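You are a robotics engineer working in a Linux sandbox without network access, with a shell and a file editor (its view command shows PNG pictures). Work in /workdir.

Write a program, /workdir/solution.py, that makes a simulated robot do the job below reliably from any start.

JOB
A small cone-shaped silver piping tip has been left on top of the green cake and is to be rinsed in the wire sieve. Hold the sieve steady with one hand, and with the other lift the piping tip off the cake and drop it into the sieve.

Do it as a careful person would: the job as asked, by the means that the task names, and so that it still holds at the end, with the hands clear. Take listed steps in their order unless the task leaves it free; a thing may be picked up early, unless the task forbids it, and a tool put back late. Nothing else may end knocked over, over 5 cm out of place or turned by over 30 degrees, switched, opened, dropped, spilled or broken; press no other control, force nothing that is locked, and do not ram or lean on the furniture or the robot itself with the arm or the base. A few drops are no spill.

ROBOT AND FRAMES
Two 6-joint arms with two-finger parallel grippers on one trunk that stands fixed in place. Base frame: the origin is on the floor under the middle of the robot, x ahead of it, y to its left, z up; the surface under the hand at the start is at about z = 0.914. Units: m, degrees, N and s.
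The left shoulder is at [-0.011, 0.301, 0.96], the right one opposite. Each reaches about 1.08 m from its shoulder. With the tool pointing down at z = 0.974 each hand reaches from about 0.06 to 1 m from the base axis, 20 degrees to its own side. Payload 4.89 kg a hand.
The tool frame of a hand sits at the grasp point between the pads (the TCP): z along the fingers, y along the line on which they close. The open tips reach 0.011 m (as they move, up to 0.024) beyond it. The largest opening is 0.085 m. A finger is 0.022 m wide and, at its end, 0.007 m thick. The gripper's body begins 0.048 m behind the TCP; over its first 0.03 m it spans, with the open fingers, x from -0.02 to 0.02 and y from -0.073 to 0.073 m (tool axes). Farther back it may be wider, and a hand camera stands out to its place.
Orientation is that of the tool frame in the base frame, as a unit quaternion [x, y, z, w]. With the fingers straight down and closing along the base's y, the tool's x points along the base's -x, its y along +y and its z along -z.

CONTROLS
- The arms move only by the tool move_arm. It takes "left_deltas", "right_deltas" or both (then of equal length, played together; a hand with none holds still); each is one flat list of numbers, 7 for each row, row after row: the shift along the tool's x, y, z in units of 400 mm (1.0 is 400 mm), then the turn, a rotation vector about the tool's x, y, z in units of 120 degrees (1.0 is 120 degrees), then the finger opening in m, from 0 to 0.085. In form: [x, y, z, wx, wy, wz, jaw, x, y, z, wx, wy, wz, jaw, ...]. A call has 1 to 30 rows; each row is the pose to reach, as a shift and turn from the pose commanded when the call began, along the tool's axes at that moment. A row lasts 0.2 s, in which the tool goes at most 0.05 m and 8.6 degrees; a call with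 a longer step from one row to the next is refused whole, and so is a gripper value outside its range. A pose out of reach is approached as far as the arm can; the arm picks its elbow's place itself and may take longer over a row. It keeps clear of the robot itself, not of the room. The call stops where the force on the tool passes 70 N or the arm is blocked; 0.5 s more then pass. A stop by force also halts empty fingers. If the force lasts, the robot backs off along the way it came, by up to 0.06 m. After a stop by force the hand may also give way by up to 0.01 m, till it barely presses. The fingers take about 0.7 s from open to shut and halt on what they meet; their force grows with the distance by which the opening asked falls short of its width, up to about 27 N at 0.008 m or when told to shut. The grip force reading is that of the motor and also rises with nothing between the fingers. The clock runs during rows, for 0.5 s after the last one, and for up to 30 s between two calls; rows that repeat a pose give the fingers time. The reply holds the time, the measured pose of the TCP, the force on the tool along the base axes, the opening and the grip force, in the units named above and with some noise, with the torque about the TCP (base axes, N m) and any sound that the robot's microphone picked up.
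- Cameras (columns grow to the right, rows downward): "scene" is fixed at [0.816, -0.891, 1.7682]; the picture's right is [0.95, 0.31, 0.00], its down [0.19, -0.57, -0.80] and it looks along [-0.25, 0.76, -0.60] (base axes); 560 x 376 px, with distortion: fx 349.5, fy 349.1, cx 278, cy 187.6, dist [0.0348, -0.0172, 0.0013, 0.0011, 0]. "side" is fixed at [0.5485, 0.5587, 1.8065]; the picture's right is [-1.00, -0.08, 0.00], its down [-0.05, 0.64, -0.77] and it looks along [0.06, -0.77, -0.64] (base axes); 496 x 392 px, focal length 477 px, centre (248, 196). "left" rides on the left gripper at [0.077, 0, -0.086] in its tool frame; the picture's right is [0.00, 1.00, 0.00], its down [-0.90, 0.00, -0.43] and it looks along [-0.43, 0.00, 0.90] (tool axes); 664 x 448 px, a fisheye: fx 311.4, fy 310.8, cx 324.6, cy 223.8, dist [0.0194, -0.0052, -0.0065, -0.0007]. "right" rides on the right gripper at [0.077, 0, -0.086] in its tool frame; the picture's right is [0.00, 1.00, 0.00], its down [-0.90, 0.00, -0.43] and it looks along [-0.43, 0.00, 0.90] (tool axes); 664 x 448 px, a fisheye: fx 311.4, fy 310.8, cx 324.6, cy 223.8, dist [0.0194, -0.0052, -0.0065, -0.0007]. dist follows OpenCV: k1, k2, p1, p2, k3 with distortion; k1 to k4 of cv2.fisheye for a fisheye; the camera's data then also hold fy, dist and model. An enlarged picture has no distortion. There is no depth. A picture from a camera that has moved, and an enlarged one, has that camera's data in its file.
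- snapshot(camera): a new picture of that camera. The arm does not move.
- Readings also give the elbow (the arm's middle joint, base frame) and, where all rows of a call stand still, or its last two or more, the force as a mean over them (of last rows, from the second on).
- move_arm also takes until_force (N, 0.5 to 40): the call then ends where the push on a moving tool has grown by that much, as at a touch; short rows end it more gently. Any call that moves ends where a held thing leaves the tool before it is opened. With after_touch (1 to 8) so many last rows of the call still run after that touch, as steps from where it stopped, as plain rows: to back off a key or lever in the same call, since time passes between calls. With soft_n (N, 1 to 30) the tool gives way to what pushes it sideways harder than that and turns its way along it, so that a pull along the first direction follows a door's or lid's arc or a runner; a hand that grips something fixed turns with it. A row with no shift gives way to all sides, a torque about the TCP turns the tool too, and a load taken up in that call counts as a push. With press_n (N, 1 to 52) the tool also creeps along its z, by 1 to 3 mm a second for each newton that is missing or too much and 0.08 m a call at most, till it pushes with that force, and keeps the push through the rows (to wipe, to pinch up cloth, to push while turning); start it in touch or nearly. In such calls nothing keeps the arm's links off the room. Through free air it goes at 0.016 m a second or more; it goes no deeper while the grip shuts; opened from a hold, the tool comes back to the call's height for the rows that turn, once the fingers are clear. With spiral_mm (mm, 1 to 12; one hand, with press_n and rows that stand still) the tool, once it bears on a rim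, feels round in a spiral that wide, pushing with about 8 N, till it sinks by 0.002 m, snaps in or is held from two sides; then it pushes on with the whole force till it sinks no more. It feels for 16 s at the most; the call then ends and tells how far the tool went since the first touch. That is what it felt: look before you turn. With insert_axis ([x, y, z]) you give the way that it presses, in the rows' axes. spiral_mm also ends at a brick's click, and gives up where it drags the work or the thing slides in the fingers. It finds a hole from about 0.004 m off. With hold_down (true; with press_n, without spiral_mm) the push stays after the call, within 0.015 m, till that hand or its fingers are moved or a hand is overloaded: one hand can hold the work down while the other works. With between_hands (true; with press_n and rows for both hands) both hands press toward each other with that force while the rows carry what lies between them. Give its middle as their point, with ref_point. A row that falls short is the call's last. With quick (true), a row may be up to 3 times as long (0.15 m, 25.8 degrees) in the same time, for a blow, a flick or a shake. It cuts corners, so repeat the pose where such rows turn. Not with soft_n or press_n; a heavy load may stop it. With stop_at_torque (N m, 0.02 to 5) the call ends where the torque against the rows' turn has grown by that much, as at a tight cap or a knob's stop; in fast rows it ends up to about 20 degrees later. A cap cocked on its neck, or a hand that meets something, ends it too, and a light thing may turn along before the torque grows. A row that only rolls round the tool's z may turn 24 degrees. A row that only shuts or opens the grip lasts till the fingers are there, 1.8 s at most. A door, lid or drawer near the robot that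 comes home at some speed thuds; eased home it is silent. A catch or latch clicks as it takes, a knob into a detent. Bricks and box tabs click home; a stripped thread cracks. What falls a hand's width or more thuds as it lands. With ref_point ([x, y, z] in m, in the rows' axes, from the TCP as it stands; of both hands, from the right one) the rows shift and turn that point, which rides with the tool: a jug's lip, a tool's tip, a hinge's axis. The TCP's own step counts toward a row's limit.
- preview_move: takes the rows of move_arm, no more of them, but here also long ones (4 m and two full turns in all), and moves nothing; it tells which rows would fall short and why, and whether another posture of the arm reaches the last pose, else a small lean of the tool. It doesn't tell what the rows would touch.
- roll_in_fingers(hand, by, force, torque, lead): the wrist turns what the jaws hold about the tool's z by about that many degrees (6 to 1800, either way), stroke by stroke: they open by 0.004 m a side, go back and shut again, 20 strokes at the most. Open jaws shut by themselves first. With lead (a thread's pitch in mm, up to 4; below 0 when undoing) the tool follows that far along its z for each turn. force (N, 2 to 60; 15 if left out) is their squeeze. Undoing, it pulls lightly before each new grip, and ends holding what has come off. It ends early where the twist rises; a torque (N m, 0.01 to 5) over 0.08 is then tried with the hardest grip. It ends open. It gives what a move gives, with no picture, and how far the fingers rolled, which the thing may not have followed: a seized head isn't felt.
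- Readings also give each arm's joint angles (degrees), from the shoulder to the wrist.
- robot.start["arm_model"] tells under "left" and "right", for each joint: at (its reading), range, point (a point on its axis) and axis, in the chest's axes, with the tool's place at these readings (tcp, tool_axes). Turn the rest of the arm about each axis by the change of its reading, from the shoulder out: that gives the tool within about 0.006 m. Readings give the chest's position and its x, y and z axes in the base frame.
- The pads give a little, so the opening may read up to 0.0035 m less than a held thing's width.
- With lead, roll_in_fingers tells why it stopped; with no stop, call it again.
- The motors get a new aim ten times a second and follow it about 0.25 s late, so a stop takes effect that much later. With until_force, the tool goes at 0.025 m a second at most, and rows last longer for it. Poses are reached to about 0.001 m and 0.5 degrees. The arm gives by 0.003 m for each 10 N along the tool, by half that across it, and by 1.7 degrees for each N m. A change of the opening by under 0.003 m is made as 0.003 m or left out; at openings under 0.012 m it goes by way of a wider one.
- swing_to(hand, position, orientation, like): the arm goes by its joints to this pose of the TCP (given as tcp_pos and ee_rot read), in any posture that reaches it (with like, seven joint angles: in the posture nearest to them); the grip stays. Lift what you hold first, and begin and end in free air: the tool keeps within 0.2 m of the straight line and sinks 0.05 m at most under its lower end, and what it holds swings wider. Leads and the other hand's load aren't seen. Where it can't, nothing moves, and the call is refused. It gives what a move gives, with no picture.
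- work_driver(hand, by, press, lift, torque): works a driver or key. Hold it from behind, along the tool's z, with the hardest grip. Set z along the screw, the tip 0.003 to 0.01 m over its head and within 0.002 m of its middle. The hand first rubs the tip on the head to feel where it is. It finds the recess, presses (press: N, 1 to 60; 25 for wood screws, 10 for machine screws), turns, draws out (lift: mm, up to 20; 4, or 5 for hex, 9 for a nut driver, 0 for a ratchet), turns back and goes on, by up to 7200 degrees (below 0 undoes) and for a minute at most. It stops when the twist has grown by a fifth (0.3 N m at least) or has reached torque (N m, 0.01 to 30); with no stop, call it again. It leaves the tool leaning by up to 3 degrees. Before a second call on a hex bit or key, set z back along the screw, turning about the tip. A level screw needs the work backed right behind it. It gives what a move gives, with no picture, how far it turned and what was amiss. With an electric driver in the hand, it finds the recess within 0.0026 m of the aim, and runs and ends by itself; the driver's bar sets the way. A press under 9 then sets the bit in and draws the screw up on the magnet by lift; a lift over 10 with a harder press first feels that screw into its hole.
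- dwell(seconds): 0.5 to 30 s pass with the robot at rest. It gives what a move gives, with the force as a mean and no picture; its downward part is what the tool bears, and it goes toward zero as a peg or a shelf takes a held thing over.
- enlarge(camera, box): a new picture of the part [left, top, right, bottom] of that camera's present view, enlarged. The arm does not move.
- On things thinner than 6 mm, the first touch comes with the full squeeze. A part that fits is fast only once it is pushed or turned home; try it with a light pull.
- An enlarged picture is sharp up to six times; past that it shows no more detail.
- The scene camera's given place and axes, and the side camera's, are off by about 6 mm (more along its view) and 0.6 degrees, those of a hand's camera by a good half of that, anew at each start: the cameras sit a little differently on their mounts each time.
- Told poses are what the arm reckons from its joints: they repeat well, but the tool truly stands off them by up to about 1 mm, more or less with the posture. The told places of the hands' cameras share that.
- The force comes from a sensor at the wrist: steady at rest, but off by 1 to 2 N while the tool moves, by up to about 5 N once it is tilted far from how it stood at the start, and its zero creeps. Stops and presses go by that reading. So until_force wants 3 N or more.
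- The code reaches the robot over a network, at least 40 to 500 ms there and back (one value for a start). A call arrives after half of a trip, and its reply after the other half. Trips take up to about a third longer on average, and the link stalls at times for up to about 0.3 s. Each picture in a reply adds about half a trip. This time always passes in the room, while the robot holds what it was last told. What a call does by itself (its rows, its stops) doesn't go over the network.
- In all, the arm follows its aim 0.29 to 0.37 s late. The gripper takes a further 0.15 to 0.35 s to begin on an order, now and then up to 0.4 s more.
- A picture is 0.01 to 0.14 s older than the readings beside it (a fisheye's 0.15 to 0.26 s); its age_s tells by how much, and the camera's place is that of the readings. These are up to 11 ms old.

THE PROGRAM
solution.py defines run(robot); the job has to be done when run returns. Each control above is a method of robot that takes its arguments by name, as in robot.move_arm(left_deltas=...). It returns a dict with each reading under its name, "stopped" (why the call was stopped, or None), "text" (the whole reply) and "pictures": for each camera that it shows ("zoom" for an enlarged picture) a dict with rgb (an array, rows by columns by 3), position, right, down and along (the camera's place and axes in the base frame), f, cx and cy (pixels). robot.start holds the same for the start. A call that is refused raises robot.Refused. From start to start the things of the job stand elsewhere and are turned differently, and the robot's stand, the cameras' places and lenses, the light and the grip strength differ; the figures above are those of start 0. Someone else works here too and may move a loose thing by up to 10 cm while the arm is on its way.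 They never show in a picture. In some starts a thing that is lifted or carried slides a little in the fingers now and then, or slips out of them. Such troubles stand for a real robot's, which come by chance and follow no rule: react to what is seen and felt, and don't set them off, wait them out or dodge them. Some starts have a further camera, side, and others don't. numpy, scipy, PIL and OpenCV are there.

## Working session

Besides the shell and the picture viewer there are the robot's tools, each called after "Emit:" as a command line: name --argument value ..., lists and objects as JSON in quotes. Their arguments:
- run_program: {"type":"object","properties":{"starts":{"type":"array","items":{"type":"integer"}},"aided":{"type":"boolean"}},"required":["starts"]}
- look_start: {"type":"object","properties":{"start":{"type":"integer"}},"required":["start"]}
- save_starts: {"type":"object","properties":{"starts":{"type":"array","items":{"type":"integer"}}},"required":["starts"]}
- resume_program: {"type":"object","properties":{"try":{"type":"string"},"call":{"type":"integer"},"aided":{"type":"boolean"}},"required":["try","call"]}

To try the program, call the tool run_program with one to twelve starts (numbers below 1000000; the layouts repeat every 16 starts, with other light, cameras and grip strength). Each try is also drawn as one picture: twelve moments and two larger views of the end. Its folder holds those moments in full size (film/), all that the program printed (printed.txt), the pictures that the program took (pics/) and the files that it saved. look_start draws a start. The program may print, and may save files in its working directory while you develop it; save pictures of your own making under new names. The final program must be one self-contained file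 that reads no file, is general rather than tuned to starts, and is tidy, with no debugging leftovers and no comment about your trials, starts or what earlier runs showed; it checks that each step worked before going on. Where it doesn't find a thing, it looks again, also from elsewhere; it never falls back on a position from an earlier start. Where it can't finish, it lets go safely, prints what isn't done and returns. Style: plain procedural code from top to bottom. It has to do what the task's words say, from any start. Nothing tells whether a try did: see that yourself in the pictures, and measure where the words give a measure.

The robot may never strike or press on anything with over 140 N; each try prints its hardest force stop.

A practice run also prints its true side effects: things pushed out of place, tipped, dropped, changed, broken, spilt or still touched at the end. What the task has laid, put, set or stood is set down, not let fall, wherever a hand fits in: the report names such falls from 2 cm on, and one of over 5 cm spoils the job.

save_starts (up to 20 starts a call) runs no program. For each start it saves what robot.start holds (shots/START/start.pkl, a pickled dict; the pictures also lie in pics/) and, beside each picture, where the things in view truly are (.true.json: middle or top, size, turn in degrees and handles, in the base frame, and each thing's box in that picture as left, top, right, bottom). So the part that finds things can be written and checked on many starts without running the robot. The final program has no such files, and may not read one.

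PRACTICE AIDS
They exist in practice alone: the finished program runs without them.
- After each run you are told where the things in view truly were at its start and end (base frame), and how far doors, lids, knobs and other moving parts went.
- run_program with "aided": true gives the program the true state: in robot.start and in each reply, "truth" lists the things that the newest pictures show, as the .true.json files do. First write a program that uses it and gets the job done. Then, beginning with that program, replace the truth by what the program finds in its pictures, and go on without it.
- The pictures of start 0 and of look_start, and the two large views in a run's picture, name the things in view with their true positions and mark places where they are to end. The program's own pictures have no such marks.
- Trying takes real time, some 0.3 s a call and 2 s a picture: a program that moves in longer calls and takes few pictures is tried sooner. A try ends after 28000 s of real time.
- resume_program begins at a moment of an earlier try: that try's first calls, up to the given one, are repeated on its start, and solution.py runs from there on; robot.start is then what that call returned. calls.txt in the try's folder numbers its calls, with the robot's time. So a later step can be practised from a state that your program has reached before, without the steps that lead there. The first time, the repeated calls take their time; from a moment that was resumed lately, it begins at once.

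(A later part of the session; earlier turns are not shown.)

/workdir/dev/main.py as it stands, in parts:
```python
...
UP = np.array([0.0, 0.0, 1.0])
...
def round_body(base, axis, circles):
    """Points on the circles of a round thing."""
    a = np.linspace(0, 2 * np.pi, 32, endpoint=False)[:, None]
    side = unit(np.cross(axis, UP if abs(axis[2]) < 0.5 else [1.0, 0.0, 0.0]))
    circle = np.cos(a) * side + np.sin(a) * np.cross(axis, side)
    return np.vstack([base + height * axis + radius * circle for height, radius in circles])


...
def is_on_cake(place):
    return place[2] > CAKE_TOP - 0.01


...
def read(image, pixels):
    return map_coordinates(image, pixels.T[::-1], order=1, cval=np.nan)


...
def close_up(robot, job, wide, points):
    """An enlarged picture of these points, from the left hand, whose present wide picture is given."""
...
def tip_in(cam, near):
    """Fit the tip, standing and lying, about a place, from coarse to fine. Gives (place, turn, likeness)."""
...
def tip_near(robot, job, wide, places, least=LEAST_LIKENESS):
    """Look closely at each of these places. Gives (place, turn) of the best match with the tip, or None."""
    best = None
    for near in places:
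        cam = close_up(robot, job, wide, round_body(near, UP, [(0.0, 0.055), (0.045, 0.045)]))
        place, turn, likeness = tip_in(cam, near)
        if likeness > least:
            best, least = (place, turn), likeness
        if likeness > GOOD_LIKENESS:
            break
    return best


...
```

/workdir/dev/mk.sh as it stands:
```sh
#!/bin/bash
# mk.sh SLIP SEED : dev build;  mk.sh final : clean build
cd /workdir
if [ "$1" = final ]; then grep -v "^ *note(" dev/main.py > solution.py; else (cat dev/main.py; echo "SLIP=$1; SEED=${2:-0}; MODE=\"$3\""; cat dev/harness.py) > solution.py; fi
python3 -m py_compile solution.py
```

```bash
cd /workdir && python3 - <<'EOF'
p='dev/main.py'
s=open(p).read()
old='''    """Look closely at each of these places. Gives (place, turn) of the best match with the tip, or None."""
    best = None
    for near in places:
        cam = close_up(robot, job, wide, round_body(near, UP, [(0.0, 0.055), (0.045, 0.045)]))
        place, turn, likeness = tip_in(cam, near)
        if likeness > least:
            best, least = (place, turn), likeness
'''
new='''    """Look closely at each of these places. Gives (place, turn) of the best match with the tip, or None.

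    Steel shows less against the counter than against the cake, so a weaker match will do there.
    """
    best, most = None, 0.0
    for near in places:
        cam = close_up(robot, job, wide, round_body(near, UP, [(0.0, 0.055), (0.045, 0.045)]))
        place, turn, likeness = tip_in(cam, near)
        if likeness > max(most, least if is_on_cake(near) else 0.8 * least):
            best, most = (place, turn), likeness
'''
assert old in s
open(p,'w').write(s.replace(old,new))
EOF
dev/mk.sh final && grep -n "note(" solution.py; python3 -m pyflakes solution.py 2>&1 | head; wc solution.py; awk 'length>120' solution.py | wc -l; cat dev/sum.py; ls
```

```text
python3.13: No module named pyflakes
  925  5761 43597 solution.py
11
import sys,glob,re
for d in sorted(glob.glob(f'/workdir/runs/{sys.argv[1]}_start*'),key=lambda d:int(d.split('start')[-1])):
    L=open(d+'/out.txt').read().split('\n')
    print('==',d.split('/')[-1], open(d+'/printed.txt').read().strip()[:150])
    on=len(sys.argv)>2
    for l in L:
        if 'SLIP' in l or 'left the tool' in l: on=True
        if not on: continue
        if l.startswith('  pic'):
            t=l[l.find('tip['):] if 'tip[' in l else ''
            if t and t!=globals().get('last'): print('   T',t); last=t
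        elif (l.startswith("  spot") and 0.2<float(l.split("[")[1].split()[0])<1.1 and float(l.split()[-1])>100) or l.startswith(('  tip','  bowl','  grip','FORCED')) or "['" in l: print(l[:170])
__pycache__
dev
pics
runs
shots
solution.py
start0
```

Emit:
run_program --starts '[100,101,102,103,104,105,106,107,108,109,110,111]'

```text
start 100: the program ran to its end; ended at 103 s after 55 calls; force stops 0; side effects: none; picture: runs/023_start100/film.png
truly, at the start (base frame, m): sieve middle [0.426, -0.234, 0.96], turned 107.0 degrees; large star piping tip middle [0.765, 0.161, 1.218], turned -115.0 degrees
truly, at the end (base frame, m): sieve middle [0.428, -0.233, 0.96], turned 107.0 degrees; large star piping tip middle [0.464, -0.281, 0.927], turned 22.0 degrees; blue icing smoother middle [0.635, -0.409, 0.915], turned -87.0 degrees; large gold pearl middle [0.752, -0.301, 0.925], turned -90.0 degrees; white pearl dish middle [0.665, -0.19, 0.924], turned -90.0 degrees; large gold pearl middle [0.763, -0.292, 0.925], turned -90.0 degrees; large gold pearl middle [0.772, -0.305, 0.925], turned -90.0 degrees; grey pearl dish middle [0.765, -0.295, 0.924], turned -90.0 degrees; large gold pearl middle [0.762, -0.277, 0.925], turned -90.0 degrees; large gold pearl middle [0.777, -0.287, 0.925], turned -90.0 degrees; large gold pearl middle [0.785, -0.299, 0.925], turned -90.0 degrees; large gold pearl middle [0.775, -0.272, 0.925], turned -90.0 degrees; ramekin middle [0.825, -0.51, 0.937], turned -90.0 degrees; pink icing comb middle [0.63, 0.05, 0.915], turned -90.0 degrees; pink sugar flower middle [0.888, -0.406, 0.922], turned -57.0 degrees
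truly, parts that move: turntable platter turns from 0 (shut) to 360 (open) degrees: 0 at the start, -0.1 to 0 on the way, -0.1 at the end
Done: the piping tip lies in the sieve.

start 101: the program ran to its end; ended at 118 s after 66 calls; force stops 0; side effects: sieve was pushed out of place; picture: runs/023_start101/film.png
truly, at the start (base frame, m): sieve middle [0.469, -0.136, 0.96], turned 90.0 degrees; large star piping tip middle [0.815, 0.08, 1.218], turned 19.0 degrees
truly, at the end (base frame, m): sieve middle [0.442, -0.186, 0.953], turned 89.0 degrees; large star piping tip middle [0.438, -0.217, 0.941], turned -40.0 degrees; blue icing smoother middle [0.635, -0.459, 0.915], turned -87.0 degrees; small gold pearl middle [0.656, -0.264, 0.922], turned -90.0 degrees; small gold pearl middle [0.66, -0.271, 0.922], turned -90.0 degrees; small gold pearl middle [0.658, -0.252, 0.922], turned -90.0 degrees; small gold pearl middle [0.668, -0.269, 0.922], turned -90.0 degrees; small gold pearl middle [0.677, -0.27, 0.922], turned -90.0 degrees; small gold pearl middle [0.679, -0.26, 0.922], turned -90.0 degrees; white pearl dish middle [0.665, -0.24, 0.924], turned -90.0 degrees; small gold pearl middle [0.676, -0.24, 0.922], turned -90.0 degrees; pink icing comb middle [0.63, 0.0, 0.915], turned -90.0 degrees; large gold pearl middle [0.752, -0.351, 0.925], turned -90.0 degrees; large gold pearl middle [0.763, -0.342, 0.925], turned -90.0 degrees; large gold pearl middle [0.762, -0.327, 0.925], turned -90.0 degrees; grey pearl dish middle [0.765, -0.345, 0.924], turned -90.0 degrees
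truly, parts that move: turntable platter turns from 0 (shut) to 360 (open) degrees: 0 at the start, 0 to 0 on the way, -0 at the end
Done: the piping tip lies in the sieve.

start 102: the program ran to its end; ended at 92 s after 55 calls; force stops 0; side effects: none; picture: runs/023_start102/film.png
truly, at the start (base frame, m): sieve middle [0.533, -0.063, 0.96], turned 87.0 degrees; large star piping tip middle [0.832, 0.178, 1.218], turned 93.0 degrees
truly, at the end (base frame, m): sieve middle [0.533, -0.063, 0.96], turned 88.0 degrees; large star piping tip middle [0.525, -0.098, 0.939], turned 30.0 degrees; small gold pearl middle [0.705, -0.214, 0.922], turned -90.0 degrees; small gold pearl middle [0.71, -0.222, 0.922], turned -90.0 degrees; small gold pearl middle [0.708, -0.202, 0.922], turned -90.0 degrees; small gold pearl middle [0.712, -0.209, 0.922], turned -90.0 degrees; blue icing smoother middle [0.685, -0.409, 0.915], turned -87.0 degrees; small gold pearl middle [0.718, -0.219, 0.922], turned -90.0 degrees; small gold pearl middle [0.716, -0.202, 0.922], turned -90.0 degrees; small gold pearl middle [0.721, -0.211, 0.922], turned -90.0 degrees; small gold pearl middle [0.727, -0.22, 0.922], turned -90.0 degrees; small gold pearl middle [0.716, -0.193, 0.922], turned -90.0 degrees; white pearl dish middle [0.715, -0.19, 0.924], turned -90.0 degrees; small gold pearl middle [0.725, -0.203, 0.922], turned -90.0 degrees; small gold pearl middle [0.729, -0.21, 0.922], turned -90.0 degrees; small gold pearl middle [0.734, -0.217, 0.922], turned -90.0 degrees
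truly, parts that move: turntable platter turns from 0 (shut) to 360 (open) degrees: 0 at the start, 0 to 0.1 on the way, 0.1 at the end
Done: the piping tip lies in the sieve.

start 103: the program ran to its end; ended at 89 s after 55 calls; force stops 0; side effects: none; picture: runs/023_start103/film.png
truly, at the start (base frame, m): sieve middle [0.516, -0.037, 0.96], turned 86.0 degrees; large star piping tip middle [0.823, 0.151, 1.218], turned -95.0 degrees
truly, at the end (base frame, m): sieve middle [0.518, -0.037, 0.96], turned 85.0 degrees; large star piping tip middle [0.53, -0.089, 0.926], turned -137.0 degrees; blue icing smoother middle [0.685, -0.359, 0.915], turned -87.0 degrees; small gold pearl middle [0.705, -0.164, 0.922], turned -90.0 degrees; small gold pearl middle [0.708, -0.152, 0.922], turned -90.0 degrees; small gold pearl middle [0.718, -0.169, 0.922], turned -90.0 degrees; small gold pearl middle [0.721, -0.161, 0.922], turned -90.0 degrees; small gold pearl middle [0.727, -0.17, 0.922], turned -90.0 degrees; white pearl dish middle [0.715, -0.14, 0.924], turned -90.0 degrees; small gold pearl middle [0.729, -0.16, 0.922], turned -90.0 degrees; pink icing comb middle [0.68, 0.1, 0.915], turned -90.0 degrees; large gold pearl middle [0.802, -0.251, 0.925], turned -90.0 degrees; large gold pearl middle [0.812, -0.227, 0.925], turned -90.0 degrees; large gold pearl middle [0.813, -0.243, 0.925], turned -90.0 degrees; grey pearl dish middle [0.815, -0.245, 0.924], turned -90.0 degrees; large gold pearl middle [0.821, -0.255, 0.925], turned -90.0 degrees
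truly, parts that move: turntable platter turns from 0 (shut) to 360 (open) degrees: 0 at the start, -0.1 to 0 on the way, -0.1 at the end
Done: the piping tip lies in the sieve.

start 104: the program ran to its end; ended at 125 s after 76 calls; force stops 0; side effects: none; picture: runs/023_start104/film.png
truly, at the start (base frame, m): sieve middle [0.464, -0.024, 0.96], turned -93.0 degrees; large star piping tip middle [0.829, 0.173, 1.218], turned 131.0 degrees
truly, at the end (base frame, m): sieve middle [0.464, -0.024, 0.96], turned -93.0 degrees; large star piping tip middle [0.469, 0.016, 0.928], turned 16.0 degrees; small gold pearl middle [0.658, -0.252, 0.922], turned -90.0 degrees; white pearl dish middle [0.665, -0.24, 0.924], turned -90.0 degrees; small gold pearl middle [0.666, -0.243, 0.922], turned -90.0 degrees; small gold pearl middle [0.666, -0.252, 0.922], turned -90.0 degrees; small gold pearl middle [0.676, -0.24, 0.922], turned -90.0 degrees; small gold pearl middle [0.681, -0.247, 0.922], turned -90.0 degrees; small gold pearl middle [0.687, -0.241, 0.922], turned -90.0 degrees; pink icing comb middle [0.63, 0.0, 0.915], turned -90.0 degrees; blue icing smoother middle [0.635, -0.459, 0.915], turned -87.0 degrees; green cake middle [0.835, 0.103, 1.122], turned -90.0 degrees; small paint bowl middle [0.678, 0.279, 0.937], turned -90.0 degrees; large gold pearl middle [0.761, -0.327, 0.925], turned -90.0 degrees; large gold pearl middle [0.752, -0.351, 0.925], turned -90.0 degrees; large gold pearl middle [0.763, -0.343, 0.925], turned -90.0 degrees
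truly, parts that move: turntable platter turns from 0 (shut) to 360 (open) degrees: 0 at the start, 0 to 0 on the way, 0 at the end; wooden paint brush bristles turns from 0 (shut) to 55 (open) degrees: 0.3 at the start, 0.3 to 0.3 on the way, 0.3 at the end
Done: the piping tip lies in the sieve.

start 105: the program ran to its end; ended at 101 s after 55 calls; force stops 0; side effects: none; picture: runs/023_start105/film.png
truly, at the start (base frame, m): sieve middle [0.536, -0.137, 0.96], turned 93.0 degrees; large star piping tip middle [0.887, 0.206, 1.218], turned 47.0 degrees
truly, at the end (base frame, m): sieve middle [0.535, -0.137, 0.96], turned 94.0 degrees; large star piping tip middle [0.526, -0.203, 0.928], turned 13.0 degrees; blue icing smoother middle [0.735, -0.409, 0.915], turned -87.0 degrees; white pearl dish middle [0.765, -0.19, 0.924], turned -90.0 degrees; large gold pearl middle [0.852, -0.301, 0.925], turned -90.0 degrees; large gold pearl middle [0.863, -0.293, 0.925], turned -90.0 degrees; large gold pearl middle [0.862, -0.277, 0.925], turned -90.0 degrees; grey pearl dish middle [0.865, -0.295, 0.924], turned -90.0 degrees; large gold pearl middle [0.871, -0.305, 0.925], turned -90.0 degrees; large gold pearl middle [0.877, -0.287, 0.925], turned -90.0 degrees; pink icing comb middle [0.73, 0.05, 0.915], turned -90.0 degrees; large gold pearl middle [0.875, -0.273, 0.925], turned -90.0 degrees; large gold pearl middle [0.885, -0.299, 0.925], turned -90.0 degrees; ramekin middle [0.925, -0.51, 0.937], turned -90.0 degrees
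truly, parts that move: turntable platter turns from 0 (shut) to 360 (open) degrees: 0 at the start, 0 to 0 on the way, -0 at the end
Done: the piping tip lies in the sieve.

start 106: the program ran to its end; ended at 99 s after 55 calls; force stops 0; side effects: none; picture: runs/023_start106/film.png
truly, at the start (base frame, m): sieve middle [0.515, -0.17, 0.96], turned 87.0 degrees; large star piping tip middle [0.818, 0.213, 1.218], turned 114.0 degrees
truly, at the end (base frame, m): sieve middle [0.517, -0.17, 0.96], turned 87.0 degrees; large star piping tip middle [0.534, -0.222, 0.926], turned 31.0 degrees; blue icing smoother middle [0.685, -0.359, 0.915], turned -87.0 degrees; white pearl dish middle [0.715, -0.14, 0.924], turned -90.0 degrees; large gold pearl middle [0.802, -0.251, 0.925], turned -90.0 degrees; large gold pearl middle [0.813, -0.243, 0.925], turned -90.0 degrees; large gold pearl middle [0.821, -0.255, 0.925], turned -90.0 degrees; grey pearl dish middle [0.815, -0.245, 0.924], turned -90.0 degrees; large gold pearl middle [0.812, -0.227, 0.925], turned -90.0 degrees; large gold pearl middle [0.827, -0.237, 0.925], turned -90.0 degrees; large gold pearl middle [0.825, -0.223, 0.925], turned -90.0 degrees; large gold pearl middle [0.835, -0.249, 0.925], turned -90.0 degrees; pink icing comb middle [0.68, 0.1, 0.915], turned -90.0 degrees; ramekin middle [0.875, -0.46, 0.937], turned -90.0 degrees
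truly, parts that move: turntable platter turns from 0 (shut) to 360 (open) degrees: 0 at the start, -0.1 to 0 on the way, -0.1 at the end
Done: the piping tip lies in the sieve.

start 107: the program ran to its end; ended at 89 s after 55 calls; force stops 0; side effects: none; picture: runs/023_start107/film.png
truly, at the start (base frame, m): sieve middle [0.574, -0.106, 0.96], turned -91.0 degrees; large star piping tip middle [0.91, 0.147, 1.218], turned -47.0 degrees
truly, at the end (base frame, m): sieve middle [0.575, -0.106, 0.96], turned -91.0 degrees; large star piping tip middle [0.567, -0.043, 0.94], turned -129.0 degrees; blue icing smoother middle [0.735, -0.359, 0.915], turned -87.0 degrees; small gold pearl middle [0.758, -0.152, 0.922], turned -90.0 degrees; small gold pearl middle [0.768, -0.169, 0.922], turned -90.0 degrees; small gold pearl middle [0.777, -0.17, 0.922], turned -90.0 degrees; white pearl dish middle [0.765, -0.14, 0.924], turned -90.0 degrees; small gold pearl middle [0.784, -0.167, 0.922], turned -90.0 degrees; small gold pearl middle [0.776, -0.14, 0.922], turned -90.0 degrees; pink icing comb middle [0.73, 0.1, 0.915], turned -90.0 degrees; large gold pearl middle [0.852, -0.251, 0.925], turned -90.0 degrees; large gold pearl middle [0.862, -0.227, 0.925], turned -90.0 degrees; large gold pearl middle [0.863, -0.242, 0.925], turned -90.0 degrees; grey pearl dish middle [0.865, -0.245, 0.924], turned -90.0 degrees; large gold pearl middle [0.872, -0.255, 0.925], turned -90.0 degrees; large gold pearl middle [0.877, -0.237, 0.925], turned -90.0 degrees
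truly, parts that move: turntable platter turns from 0 (shut) to 360 (open) degrees: 0 at the start, 0 to 0 on the way, 0 at the end
Done: the piping tip lies in the sieve.

start 108: the program ran to its end; ended at 112 s after 58 calls; force stops 0; side effects: none; picture: runs/023_start108/film.png
truly, at the start (base frame, m): sieve middle [0.496, -0.201, 0.96], turned 100.0 degrees; large star piping tip middle [0.849, 0.14, 1.218], turned 44.0 degrees
truly, at the end (base frame, m): sieve middle [0.496, -0.201, 0.96], turned 100.0 degrees; large star piping tip middle [0.516, -0.26, 0.928], turned -170.0 degrees; blue icing smoother middle [0.685, -0.459, 0.915], turned -87.0 degrees; small gold pearl middle [0.705, -0.264, 0.922], turned -90.0 degrees; small gold pearl middle [0.718, -0.269, 0.922], turned -90.0 degrees; small gold pearl middle [0.708, -0.252, 0.922], turned -90.0 degrees; small gold pearl middle [0.727, -0.27, 0.922], turned -90.0 degrees; small gold pearl middle [0.734, -0.267, 0.922], turned -90.0 degrees; small gold pearl middle [0.729, -0.26, 0.922], turned -90.0 degrees; white pearl dish middle [0.715, -0.24, 0.924], turned -90.0 degrees; small gold pearl middle [0.726, -0.24, 0.922], turned -90.0 degrees; large gold pearl middle [0.802, -0.351, 0.925], turned -90.0 degrees; large gold pearl middle [0.813, -0.343, 0.925], turned -90.0 degrees; large gold pearl middle [0.811, -0.327, 0.925], turned -90.0 degrees; grey pearl dish middle [0.815, -0.345, 0.924], turned -90.0 degrees; large gold pearl middle [0.821, -0.355, 0.925], turned -90.0 degrees
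truly, parts that move: turntable platter turns from 0 (shut) to 360 (open) degrees: -0 at the start, -0 to 0.1 on the way, 0.1 at the end
Done: the piping tip lies in the sieve.

start 109: the program ran to its end; ended at 88 s after 55 calls; force stops 0; side effects: none; picture: runs/023_start109/film.png
truly, at the start (base frame, m): sieve middle [0.484, -0.159, 0.96], turned 98.0 degrees; large star piping tip middle [0.815, 0.15, 1.218], turned 12.0 degrees
truly, at the end (base frame, m): sieve middle [0.486, -0.159, 0.96], turned 98.0 degrees; large star piping tip middle [0.513, -0.209, 0.926], turned -158.0 degrees; blue icing smoother middle [0.685, -0.409, 0.915], turned -87.0 degrees; small gold pearl middle [0.708, -0.202, 0.922], turned -90.0 degrees; white pearl dish middle [0.715, -0.19, 0.924], turned -90.0 degrees; large gold pearl middle [0.802, -0.301, 0.925], turned -90.0 degrees; large gold pearl middle [0.813, -0.293, 0.925], turned -90.0 degrees; large gold pearl middle [0.812, -0.277, 0.925], turned -90.0 degrees; grey pearl dish middle [0.815, -0.295, 0.924], turned -90.0 degrees; large gold pearl middle [0.821, -0.305, 0.925], turned -90.0 degrees; large gold pearl middle [0.827, -0.287, 0.925], turned -90.0 degrees; large gold pearl middle [0.825, -0.273, 0.925], turned -90.0 degrees; large gold pearl middle [0.835, -0.299, 0.925], turned -90.0 degrees; pink icing comb middle [0.68, 0.05, 0.915], turned -90.0 degrees; ramekin middle [0.875, -0.51, 0.937], turned -90.0 degrees
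truly, parts that move: turntable platter turns from 0 (shut) to 360 (open) degrees: 0 at the start, -0.1 to 0 on the way, -0.1 at the end
Done: the piping tip lies in the sieve.

start 110: the program ran to its end; ended at 121 s after 56 calls; force stops 0; side effects: none; picture: runs/023_start110/film.png
truly, at the start (base frame, m): sieve middle [0.504, -0.222, 0.96], turned 98.0 degrees; large star piping tip middle [0.846, 0.165, 1.218], turned 126.0 degrees
truly, at the end (base frame, m): sieve middle [0.504, -0.222, 0.96], turned 98.0 degrees; large star piping tip middle [0.501, -0.258, 0.939], turned 66.0 degrees; blue icing smoother middle [0.685, -0.459, 0.915], turned -87.0 degrees; white pearl dish middle [0.715, -0.24, 0.924], turned -90.0 degrees; large gold pearl middle [0.802, -0.351, 0.925], turned -90.0 degrees; large gold pearl middle [0.813, -0.343, 0.925], turned -90.0 degrees; grey pearl dish middle [0.815, -0.345, 0.924], turned -90.0 degrees; large gold pearl middle [0.821, -0.355, 0.925], turned -90.0 degrees; large gold pearl middle [0.811, -0.327, 0.925], turned -90.0 degrees; large gold pearl middle [0.827, -0.337, 0.925], turned -90.0 degrees; large gold pearl middle [0.825, -0.323, 0.925], turned -90.0 degrees; large gold pearl middle [0.835, -0.349, 0.925], turned -90.0 degrees; ramekin middle [0.875, -0.56, 0.937], turned -90.0 degrees; pink icing comb middle [0.68, 0.0, 0.915], turned -90.0 degrees; pink sugar flower middle [0.938, -0.456, 0.922], turned -57.0 degrees
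truly, parts that move: turntable platter turns from 0 (shut) to 360 (open) degrees: 0 at the start, 0 to 0 on the way, 0 at the end
Done: the piping tip lies in the sieve.

start 111: the program ran to its end; ended at 111 s after 59 calls; force stops 0; side effects: none; picture: runs/023_start111/film.png
truly, at the start (base frame, m): sieve middle [0.456, 0.065, 0.96], turned -87.0 degrees; large star piping tip middle [0.865, 0.17, 1.218], turned -111.0 degrees
truly, at the end (base frame, m): sieve middle [0.456, 0.065, 0.96], turned -87.0 degrees; large star piping tip middle [0.465, 0.11, 0.928], turned -136.0 degrees; pink icing comb middle [0.68, 0.05, 0.915], turned -90.0 degrees; white pearl dish middle [0.715, -0.19, 0.924], turned -90.0 degrees; small paint bowl middle [0.728, 0.33, 0.937], turned -90.0 degrees; blue icing smoother middle [0.685, -0.409, 0.915], turned -87.0 degrees; large gold pearl middle [0.812, -0.277, 0.925], turned -90.0 degrees; large gold pearl middle [0.802, -0.301, 0.925], turned -90.0 degrees; large gold pearl middle [0.813, -0.292, 0.925], turned -90.0 degrees; grey pearl dish middle [0.815, -0.295, 0.924], turned -90.0 degrees; green cake middle [0.885, 0.154, 1.122], turned -90.0 degrees
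truly, parts that move: turntable platter turns from 0 (shut) to 360 (open) degrees: 0 at the start, 0 to 0 on the way, -0 at the end; wooden paint brush bristles turns from 0 (shut) to 55 (open) degrees: 0.3 at the start, 0.3 to 0.3 on the way, 0.3 at the end
Done: the piping tip lies in the sieve.
```

View /workdir/runs/023_start101/film.png

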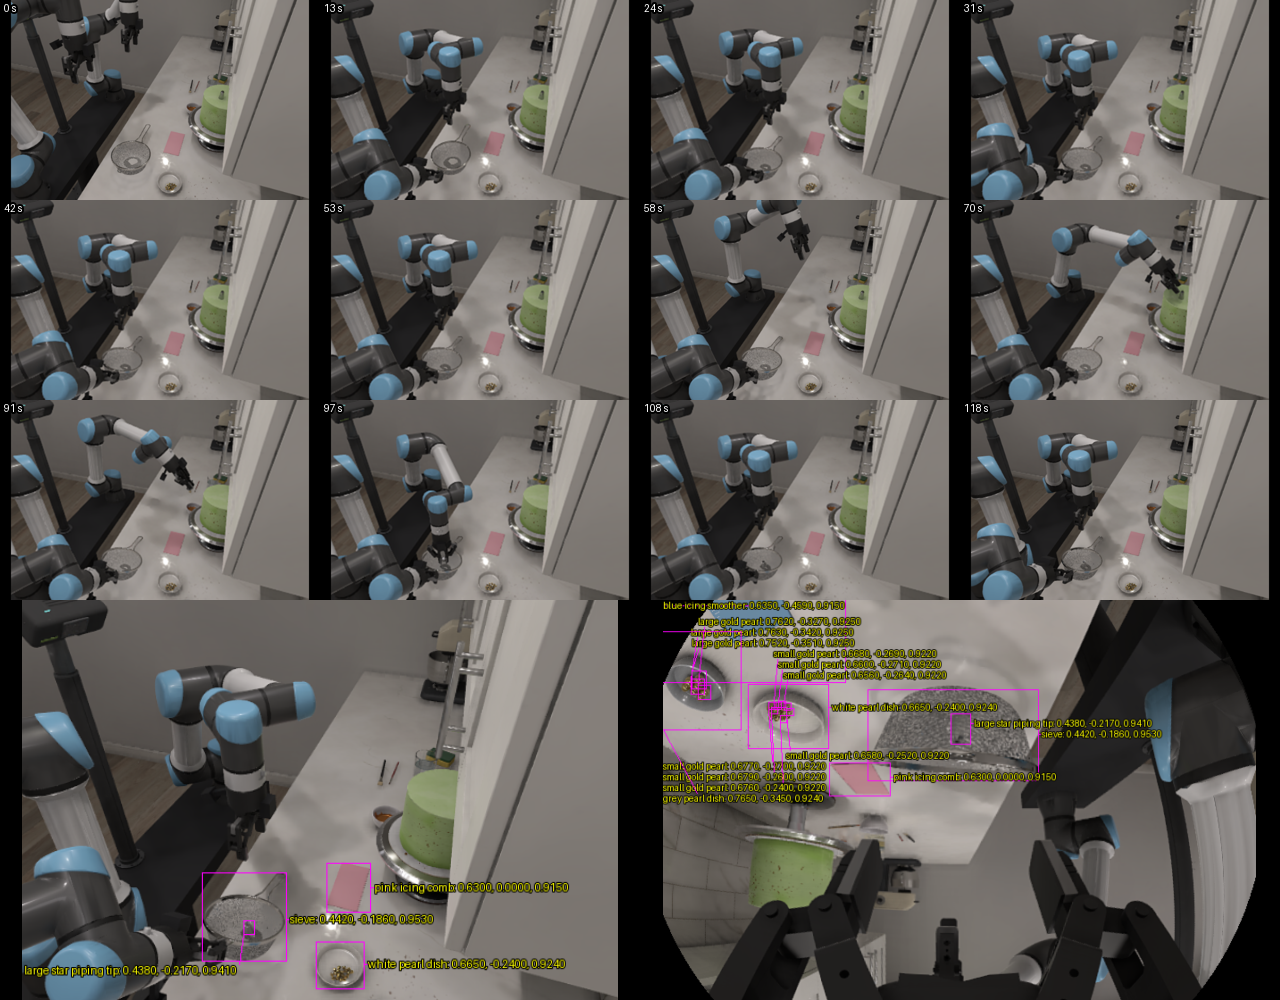

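```bash
cd /workdir/runs/023_start101 && ls . pics film | head -120; cut -c1-220 calls.txt
```

```text
.:
calls.txt
film
film.png
pics
printed.txt
solution.py

film:
00_0s.png
01_13s.png
02_24s.png
03_31s.png
04_42s.png
05_53s.png
06_58s.png
07_70s.png
08_91s.png
09_97s.png
10_108s.png
11_118s.png

pics:
000_left.json
000_left.png
000_right.json
000_right.png
000_scene.json
000_scene.png
000_side.json
000_side.png
001_right.json
001_right.png
004_left.json
004_left.png
008_left.json
008_left.png
009_zoom.json
009_zoom.png
012_left.json
012_left.png
013_zoom.json
013_zoom.png
018_left.json
018_left.png
019_zoom.json
019_zoom.png
022_left.json
022_left.png
023_zoom.json
023_zoom.png
026_left.json
026_left.png
027_zoom.json
027_zoom.png
030_left.json
030_left.png
031_zoom.json
031_zoom.png
034_left.json
034_left.png
035_zoom.json
035_zoom.png
038_left.json
038_left.png
039_zoom.json
039_zoom.png
040_left.json
040_left.png
041_zoom.json
041_zoom.png
044_scene.json
044_scene.png
045_left.json
045_left.png
046_side.json
046_side.png
048_left.json
048_left.png
049_zoom.json
049_zoom.png
052_left.json
052_left.png
053_zoom.json
053_zoom.png
057_left.json
057_left.png
058_zoom.json
058_zoom.png
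075_left.json
075_left.png
076_zoom.json
076_zoom.png
079_left.json
079_left.png
080_zoom.json
080_zoom.png
083_left.json
083_left.png
084_zoom.json
084_zoom.png
1 0.5 s snapshot
2 5.1 s move_arm
3 5.2 s snapshot
4 9.7 s move_arm
5 12.9 s move_arm
6 13.1 s snapshot
7 13.3 s enlarge
8 18.3 s move_arm
9 18.4 s snapshot
10 18.7 s enlarge
11 22.6 s move_arm
12 24.2 s move_arm
13 25.8 s move_arm
14 26.0 s snapshot
15 26.4 s enlarge
16 30.8 s move_arm
17 31.0 s snapshot
18 31.2 s enlarge
19 36.3 s move_arm
20 36.4 s snapshot
21 36.7 s enlarge
22 41.7 s move_arm
23 41.9 s snapshot
24 42.1 s enlarge
25 47.0 s move_arm
26 47.2 s snapshot
27 47.4 s enlarge
28 52.7 s move_arm
29 52.9 s snapshot
30 53.1 s enlarge
31 54.3 s snapshot
32 54.6 s enlarge
33 57.8 s move_arm
34 58.0 s snapshot
35 58.2 s snapshot
36 58.4 s snapshot
37 60.1 s move_arm
38 60.2 s snapshot
39 60.4 s enlarge
40 64.6 s move_arm
41 64.7 s snapshot
42 65.0 s enlarge
43 68.8 s move_arm
44 70.4 s move_arm
45 70.6 s snapshot
46 70.8 s enlarge
47 84.8 s move_arm
48 86.8 s move_arm
49 88.6 s move_arm
50 90.6 s move_arm
51 94.5 s move_arm
52 96.5 s move_arm
53 98.7 s move_arm
54 100.7 s move_arm
55 102.9 s move_arm
56 105.0 s dwell
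57 108.4 s move_arm
58 108.5 s snapshot
59 108.8 s enlarge
60 111.0 s move_arm
61 113.0 s move_arm
62 113.2 s snapshot
63 113.4 s enlarge
64 117.3 s move_arm
65 117.5 s snapshot
66 117.7 s enlarge
```

```bash
cd /workdir/runs/023_start101 && python3 - <<'EOF'
from PIL import Image
names=['008_left','009_zoom','012_left','013_zoom','018_left','019_zoom']
W,H=640,440
m=Image.new('RGB',(W*2,H*3))
for k,n in enumerate(names):
    im=Image.open(f'pics/{n}.png').convert('RGB'); im.thumbnail((W,H)) if im.width>W or im.height>H else None
    m.paste(im,((k%2)*W,(k//2)*H))
m.save('/workdir/pics/m.png')
EOF
cat pics/012_left.json | head -40
```

```text
{"position": [0.394, -0.1384, 1.2639], "right": [0.0109, 0.9999, -0.004], "down": [0.9016, -0.0081, 0.4324], "along": [0.4323, -0.0083, -0.9017], "f": 311.4, "cx": 324.6, "cy": 223.8, "fy": 310.8, "dist": [0.0194, -0.0052, -0.0065, -0.0007], "model": "fisheye", "age_s": 0.167}
```

View /workdir/pics/m.png

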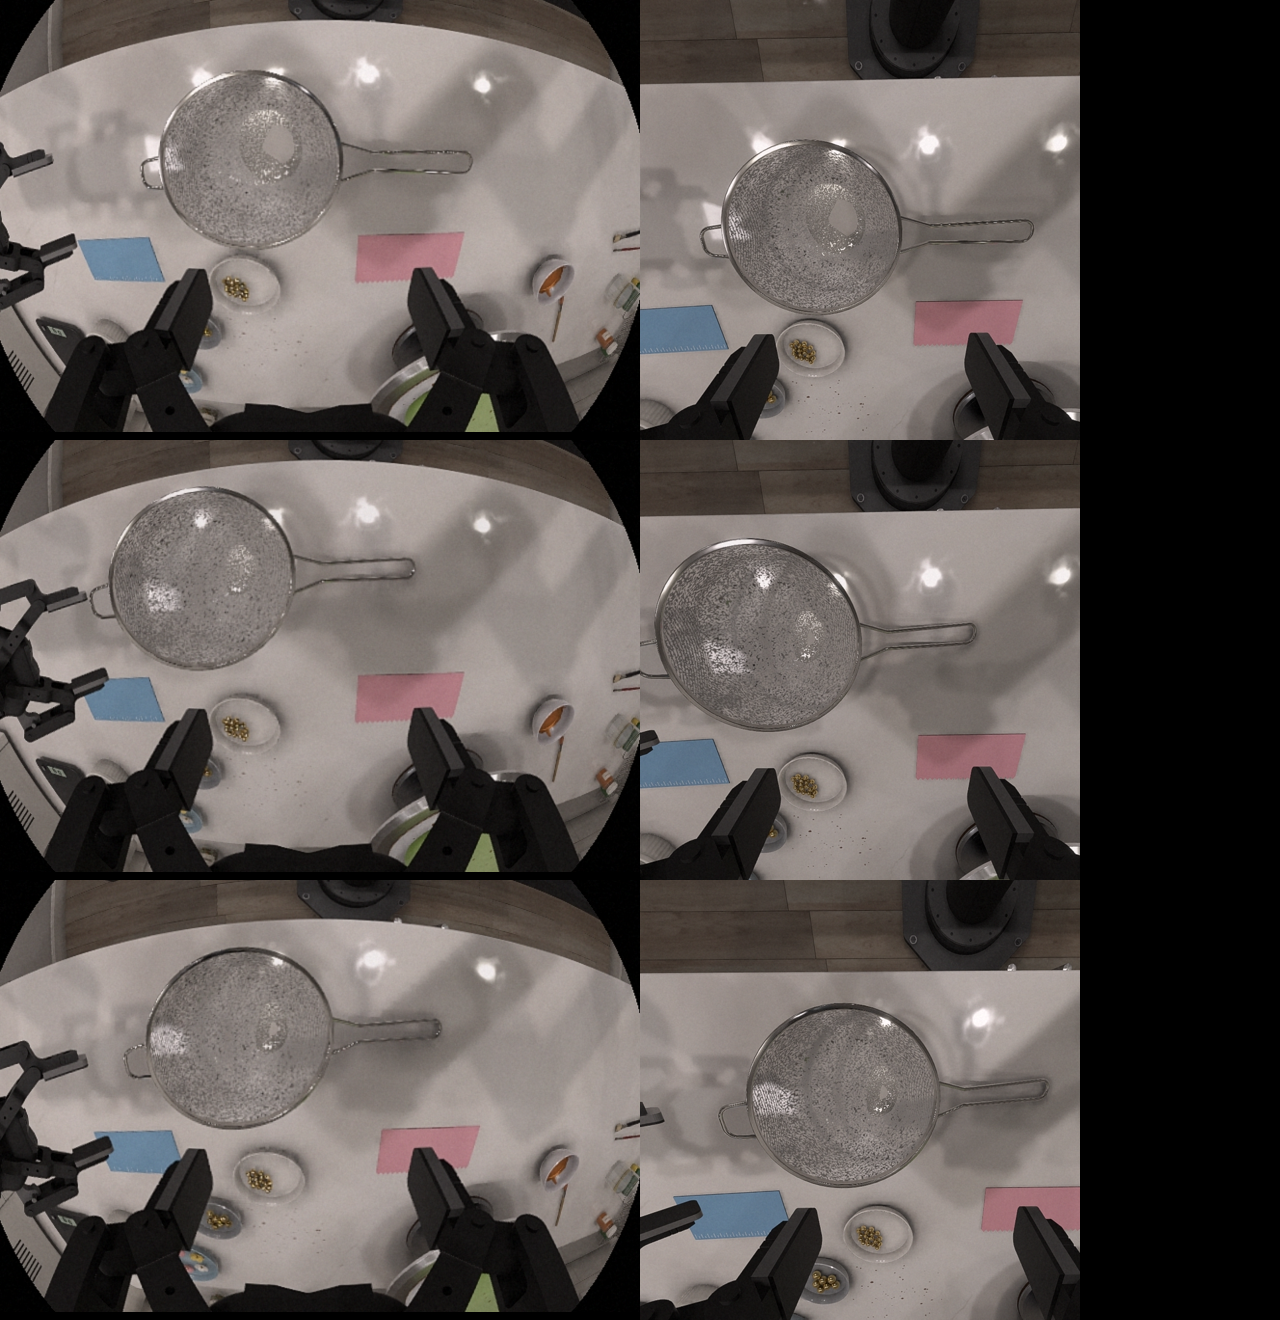

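```bash
cd /workdir && cp solution.py dev/final_v1.py && cat dev/harness.py | head -120; grep -l "sieve" runs/0*/printed.txt | wc -l
```

```text
# ---- development harness
import pickle, time, traceback
OUT, LOG = [], []
def fmt(v):
    if isinstance(v, np.ndarray): return '['+' '.join(f'{x:.4g}' for x in np.round(v, 4).ravel())+']'
    if isinstance(v, (float, np.floating)): return f'{v:.4g}'
    return str(v)
def note(*a):
    OUT.append('  '+' '.join(fmt(v) for v in a))
class Spy:
    def __init__(s, r):
        s.r = r; s.start = r.start; s.Refused = r.Refused; s.last = r.start; s.slips = 0; s.carried = 0.0
        s.rng = np.random.default_rng(int(r.start['pictures']['scene']['rgb'].sum()) + SEED)
        s.at = s.rng.uniform(*SLIP) if SLIP else None
    def tru(s, o):
        return ' '.join(f"{t['name'][-3:]}{t['centre']}y{t['yaw']}t{t['tilt']}" for t in o.get('truth', []) if t['name'] in ('sieve', 'large star piping tip'))
    def pic(s, o, name, kind):
        c = dict(o['pictures'][name]); c['rgb'] = cv2.imencode('.png', c['rgb'])[1]
        LOG.append(dict(tag=kind+':'+'/'.join(f.name for f in traceback.extract_stack()[-6:-3]), cam=c, truth={t['name']: t for t in o.get('truth', [])}, read={k: v for k, v in s.last.items() if k not in ('pictures', 'truth', 'text')}))
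        OUT.append(f'  pic {len(LOG)-1} {LOG[-1]["tag"]} {s.tru(o)}')
        return o
    def snapshot(s, camera): return s.pic(s.r.snapshot(camera=camera), camera, camera)
    def enlarge(s, **k): return s.pic(s.r.enlarge(**k), 'zoom', 'zoom')
    def dwell(s, **k):
        s.last = s.r.dwell(**k); return s.last
    def move_arm(s, **k):
        h = 'left' if 'left_deltas' in k else 'right'
        rows = np.array(k[h+'_deltas']).reshape(-1, 7); cut = False
        if s.at is not None and h == 'left' and rows[0, 6] == 0 and 0.008 < s.last['left_grip_width'] < 0.047:
            d = s.carried + np.linalg.norm(rows[:, :3], axis=1)*0.4; s.carried = d[-1]
            if 'knock' in MODE:
                s.at = None
                a = s.rng.uniform(-1, 1); up = tool_frame(s.last, 'left')[1].T @ UP
                s.r.move_arm(left_deltas=[float(v) for t in np.linspace(0.1, 1, 10) for v in (*(up*0.012/0.4*min(1, 3*t)), 0, 0, t*0.5*np.sign(a), 0)])
                s.r.move_arm(left_deltas=[0., 0, 0, 0, 0, 0, 0.05]*3)
                s.r.move_arm(left_deltas=[0., 0, -0.1, 0, 0, 0, 0.05]*2)
                s.r.move_arm(left_deltas=[float(v) for t in np.linspace(0.1, 1, 10) for v in (0, 0, 0, 0, 0, -t*0.5*np.sign(a), 0.05)])
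                s.last = s.r.move_arm(left_deltas=[0., 0, 0, 0, 0, 0, 0]*3); s.last['stopped'] = 'forced'; OUT.append('FORCED SLIP knock')
                return s.last
            if d[-1] > s.at:
                i = int(np.argmax(d > s.at)); rows = rows[:i+2].copy(); rows[max(0, i-1):, 6] = 0.04; cut = True; s.at = None
                k['left_deltas'] = [float(v) for v in rows.ravel()]
        o = s.r.move_arm(**k)
        if cut:
            OUT.append(f'FORCED SLIP at {o["left_tcp_pos"]}')
            s.r.dwell(seconds=0.7)
            o = s.r.move_arm(left_deltas=[0., 0, -0.03, 0, 0, 0, 0.04]); o = s.r.move_arm(left_deltas=[0., 0, 0, 0, 0, 0, 0]); o['stopped'] = 'forced slip'
        s.last = o
        extra = [l for l in o['text'].split('\n') if not l.startswith(('left_', 'right_', 't:', 'chest', 'left joints', 'right joints'))]
        OUT.append(f"{o['t']} {h[0]} {traceback.extract_stack()[-3].name} {o[h+'_tcp_pos']} w{o[h+'_grip_width']} {extra or ''}")
        return o
_run = run
def run(robot):
    try:
        if 'tilt' in MODE:
            t = [t for t in robot.start['truth'] if t['name'] == 'sieve'][0]; h = 'left' if t['yaw'] > 0 else 'right'
            job = {'reading': robot.start}; p0 = hand_pose(job, h); at = np.array(t['centre'])*[1, 1, 0] + 0.15*heading(t['yaw'])
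            for z, st in ((1.05, 0.04), (0.947, 0.01), (1.05, 0.01)): move(robot, job, h, np.r_[at + z*UP + 0.006*heading(t['yaw']+90), 0, 90], 0.0, st)
            move(robot, job, h, p0, OPEN)
        if 'place' in MODE:
            T = {t['name']: t for t in robot.start['truth']}; t = T['sieve']; g = np.random.default_rng(int(1e4*t['centre'][0]) + SEED)
            tip = np.r_[T['large star piping tip']['centre'][:2], CAKE_TOP]
            job = {'reading': robot.start, 'mount': {}, 'neutral': neutral_greenness(robot.start['pictures']['left']), 'sieve': np.r_[(np.array(t['centre'])-0.062*heading(t['yaw']))[:2], t['yaw'], 6.3]}
            p0 = hand_pose(job, 'left'); find_cake(robot, job); job['cake'] = np.round((job['cake']-[.835, .103, 0])/.05)*.05+[.835, .103, 0]
            to = job['cake'] + g.uniform(0.07, 0.087)*heading(g.uniform(-45, 45)) + CAKE_TOP*UP
            r2, g2, l2, a2, _ = tip_grip(job, (to, None)); d = np.r_[tip-to, 0, 0]
            for p, j, st in ((r2+d, .055, .04), (g2+d, .055, .01), (g2+d, 0, .01), (g2+d, 0, .01), (l2+d, 0, .01), (l2, 0, .01), (shifted(g2, .001*UP), 0, .005), (g2, .055, .01), (g2, .055, .01), (r2, .055, .02), (shifted(a2, [-.1, 0, .05]), OPEN, .04), (p0, OPEN, .04)): move(robot, job, 'left', p, j, st)
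            OUT.append(f'FORCED SLIP placed {to-job["cake"]}')
        _run(Spy(robot))
    finally:
        pickle.dump(LOG, open('log.pkl', 'wb')); open('out.txt', 'w').write('\n'.join(OUT)+'\n')
118
```

```bash
cd /workdir && dev/mk.sh None
```

```text
(no output)
```

Emit:
run_program --starts '[101]' --aided true

```text
start 101: the program ran to its end; ended at 113 s after 69 calls; force stops 0; side effects: sieve was pushed out of place; picture: runs/024_start101/film.png
truly, at the start (base frame, m): sieve middle [0.469, -0.136, 0.96], turned 90.0 degrees; large star piping tip middle [0.815, 0.08, 1.218], turned 19.0 degrees
truly, at the end (base frame, m): sieve middle [0.391, -0.079, 0.953], turned 90.0 degrees; large star piping tip middle [0.387, -0.11, 0.941], turned -36.0 degrees; small gold pearl middle [0.656, -0.264, 0.922], turned -90.0 degrees; small gold pearl middle [0.658, -0.252, 0.922], turned -90.0 degrees; small gold pearl middle [0.66, -0.271, 0.922], turned -90.0 degrees; small gold pearl middle [0.662, -0.259, 0.922], turned -90.0 degrees; small gold pearl middle [0.666, -0.251, 0.922], turned -90.0 degrees; small gold pearl middle [0.668, -0.269, 0.922], turned -90.0 degrees; small gold pearl middle [0.666, -0.243, 0.922], turned -90.0 degrees; white pearl dish middle [0.665, -0.24, 0.924], turned -90.0 degrees; small gold pearl middle [0.671, -0.261, 0.922], turned -90.0 degrees; small gold pearl middle [0.675, -0.253, 0.922], turned -90.0 degrees; small gold pearl middle [0.677, -0.27, 0.922], turned -90.0 degrees; small gold pearl middle [0.676, -0.24, 0.922], turned -90.0 degrees; small gold pearl middle [0.679, -0.26, 0.922], turned -90.0 degrees; small gold pearl middle [0.681, -0.247, 0.922], turned -90.0 degrees
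truly, parts that move: turntable platter turns from 0 (shut) to 360 (open) degrees: 0 at the start, 0 to 0 on the way, -0 at the end
Done: the piping tip lies in the sieve.
```

```bash
cd /workdir && head -50 runs/024_start101/out.txt | cut -c1-220
```

```text
  pic 0 right:run/run/find_sieve eve[0.469, -0.136, 0.96]y90.0t0 tip[0.815, 0.08, 1.218]y19.0t0
  sieve [0.4645 -0.199 89.25 6.3] 0.5256
4.4 l find_cake [0.4825, 0.0775, 1.4175] w0.0853 
  pic 1 left:run/run/find_cake eve[0.469, -0.136, 0.96]y90.0t0 tip[0.815, 0.08, 1.218]y19.0t0
  cake [0.8304 0.1013 0] 0.9388
  travel right [0.4624 -0.3627 1.091 89.25 45] 0.02 0 0.02
9.2 r <genexpr> [0.4623, -0.3626, 1.0908] w0.0706 
  travel left [0.4703 -0.1391 1.177 -0.75 90] 0.02 0 0.02
12.3 l <genexpr> [0.4701, -0.1388, 1.1768] w0.0853 
  pic 2 left:hold_sieve/close_in_on_sieve/look_at_sieve eve[0.469, -0.136, 0.96]y90.0t0 tip[0.815, 0.08, 1.218]y19.0t0
  pic 3 zoom:hold_sieve/close_in_on_sieve/look_at_sieve eve[0.469, -0.136, 0.96]y90.0t0 tip[0.815, 0.08, 1.218]y19.0t0
  sieve [0.4685 -0.199 90 6.3] 0.5622
18.1 r close_in_on_sieve [0.4685, -0.3454, 1.064] w0.0698 
  pic 4 left:hold_sieve/close_in_on_sieve/look_at_sieve eve[0.469, -0.136, 0.96]y90.0t0 tip[0.815, 0.08, 1.218]y19.0t0
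  pic 5 zoom:hold_sieve/close_in_on_sieve/look_at_sieve eve[0.469, -0.136, 0.96]y90.0t0 tip[0.815, 0.08, 1.218]y19.0t0
  sieve [0.4685 -0.199 90.25 6.3] 0.557
23.3 r close_in_on_sieve [0.4687, -0.3274, 1.0357] w0.0698 
  pic 6 left:hold_sieve/close_in_on_sieve/look_at_sieve eve[0.387, -0.079, 0.953]y89.0t15 tip[0.815, 0.08, 1.218]y19.0t0
  pic 7 zoom:hold_sieve/close_in_on_sieve/look_at_sieve eve[0.388, -0.079, 0.953]y89.0t15 tip[0.815, 0.08, 1.218]y19.0t0
  sieve [0.3745 -0.1325 86.5 21.3] 0.5319
27.0 r let_go_of_sieve [0.4687, -0.3274, 1.0357] w0.0698 
28.8 r let_go_of_sieve [0.4623, -0.3635, 1.0912] w0.0706 
  travel left [0.3832 -0.0729 1.177 -3.5 90] 0.02 0 0.02
30.7 l <genexpr> [0.3832, -0.073, 1.1768] w0.0853 
  pic 8 left:run/hold_sieve/look_at_sieve eve[0.391, -0.079, 0.953]y90.0t15 tip[0.815, 0.08, 1.218]y19.0t0
  pic 9 zoom:run/hold_sieve/look_at_sieve eve[0.391, -0.079, 0.953]y90.0t15 tip[0.815, 0.08, 1.218]y19.0t0
  sieve [0.393 -0.131 91 21.3] 0.6378
  travel right [0.3957 -0.2879 1.126 91 46.28] 0.02 0 0.02
34.7 r <genexpr> [0.3961, -0.2878, 1.1261] w0.0706 
  pic 10 left:hold_sieve/close_in_on_sieve/look_at_sieve eve[0.391, -0.079, 0.953]y90.0t15 tip[0.815, 0.08, 1.218]y19.0t0
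  pic 11 zoom:hold_sieve/close_in_on_sieve/look_at_sieve eve[0.391, -0.079, 0.953]y90.0t15 tip[0.815, 0.08, 1.218]y19.0t0
  sieve [0.393 -0.131 91 21.3] 0.5841
40.2 r close_in_on_sieve [0.3954, -0.2706, 1.0988] w0.0698 
  pic 12 left:hold_sieve/close_in_on_sieve/look_at_sieve eve[0.391, -0.079, 0.953]y90.0t15 tip[0.815, 0.08, 1.218]y19.0t0
  pic 13 zoom:hold_sieve/close_in_on_sieve/look_at_sieve eve[0.391, -0.079, 0.953]y90.0t15 tip[0.815, 0.08, 1.218]y19.0t0
  sieve [0.3925 -0.131 91 21.3] 0.5636
44.9 r close_in_on_sieve [0.3948, -0.2528, 1.0695] w0.0698 
  pic 14 left:hold_sieve/close_in_on_sieve/look_at_sieve eve[0.391, -0.079, 0.953]y90.0t15 tip[0.815, 0.08, 1.218]y19.0t0
  pic 15 zoom:hold_sieve/close_in_on_sieve/look_at_sieve eve[0.391, -0.079, 0.953]y90.0t15 tip[0.815, 0.08, 1.218]y19.0t0
  sieve [0.393 -0.131 91 21.3] 0.558
49.4 r close_in_on_sieve [0.3947, -0.2379, 1.0465] w0.0698 
  pic 16 left:hold_sieve/close_in_on_sieve/look_at_sieve eve[0.391, -0.079, 0.953]y90.0t15 tip[0.815, 0.08, 1.218]y19.0t0
  pic 17 zoom:hold_sieve/close_in_on_sieve/look_at_sieve eve[0.391, -0.079, 0.953]y90.0t15 tip[0.815, 0.08, 1.218]y19.0t0
  sieve [0.393 -0.131 91 21.3] 0.5522
54.1 r hold_sieve [0.3947, -0.238, 1.0466] w0.0331 
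  pic 18 left:run/hold_sieve/look_at_sieve eve[0.391, -0.079, 0.953]y90.0t15 tip[0.815, 0.08, 1.218]y19.0t0
  pic 19 zoom:run/hold_sieve/look_at_sieve eve[0.391, -0.079, 0.953]y90.0t15 tip[0.815, 0.08, 1.218]y19.0t0
  sieve [0.3925 -0.131 91 21.3] 0.5265
  pic 20 left:run/run/note_surroundings eve[0.391, -0.079, 0.953]y90.0t15 tip[0.815, 0.08, 1.218]y19.0t0
  pic 21 zoom:run/note_surroundings/bowl_picture eve[0.391, -0.079, 0.953]y90.0t15 tip[0.815, 0.08, 1.218]y19.0t0
```

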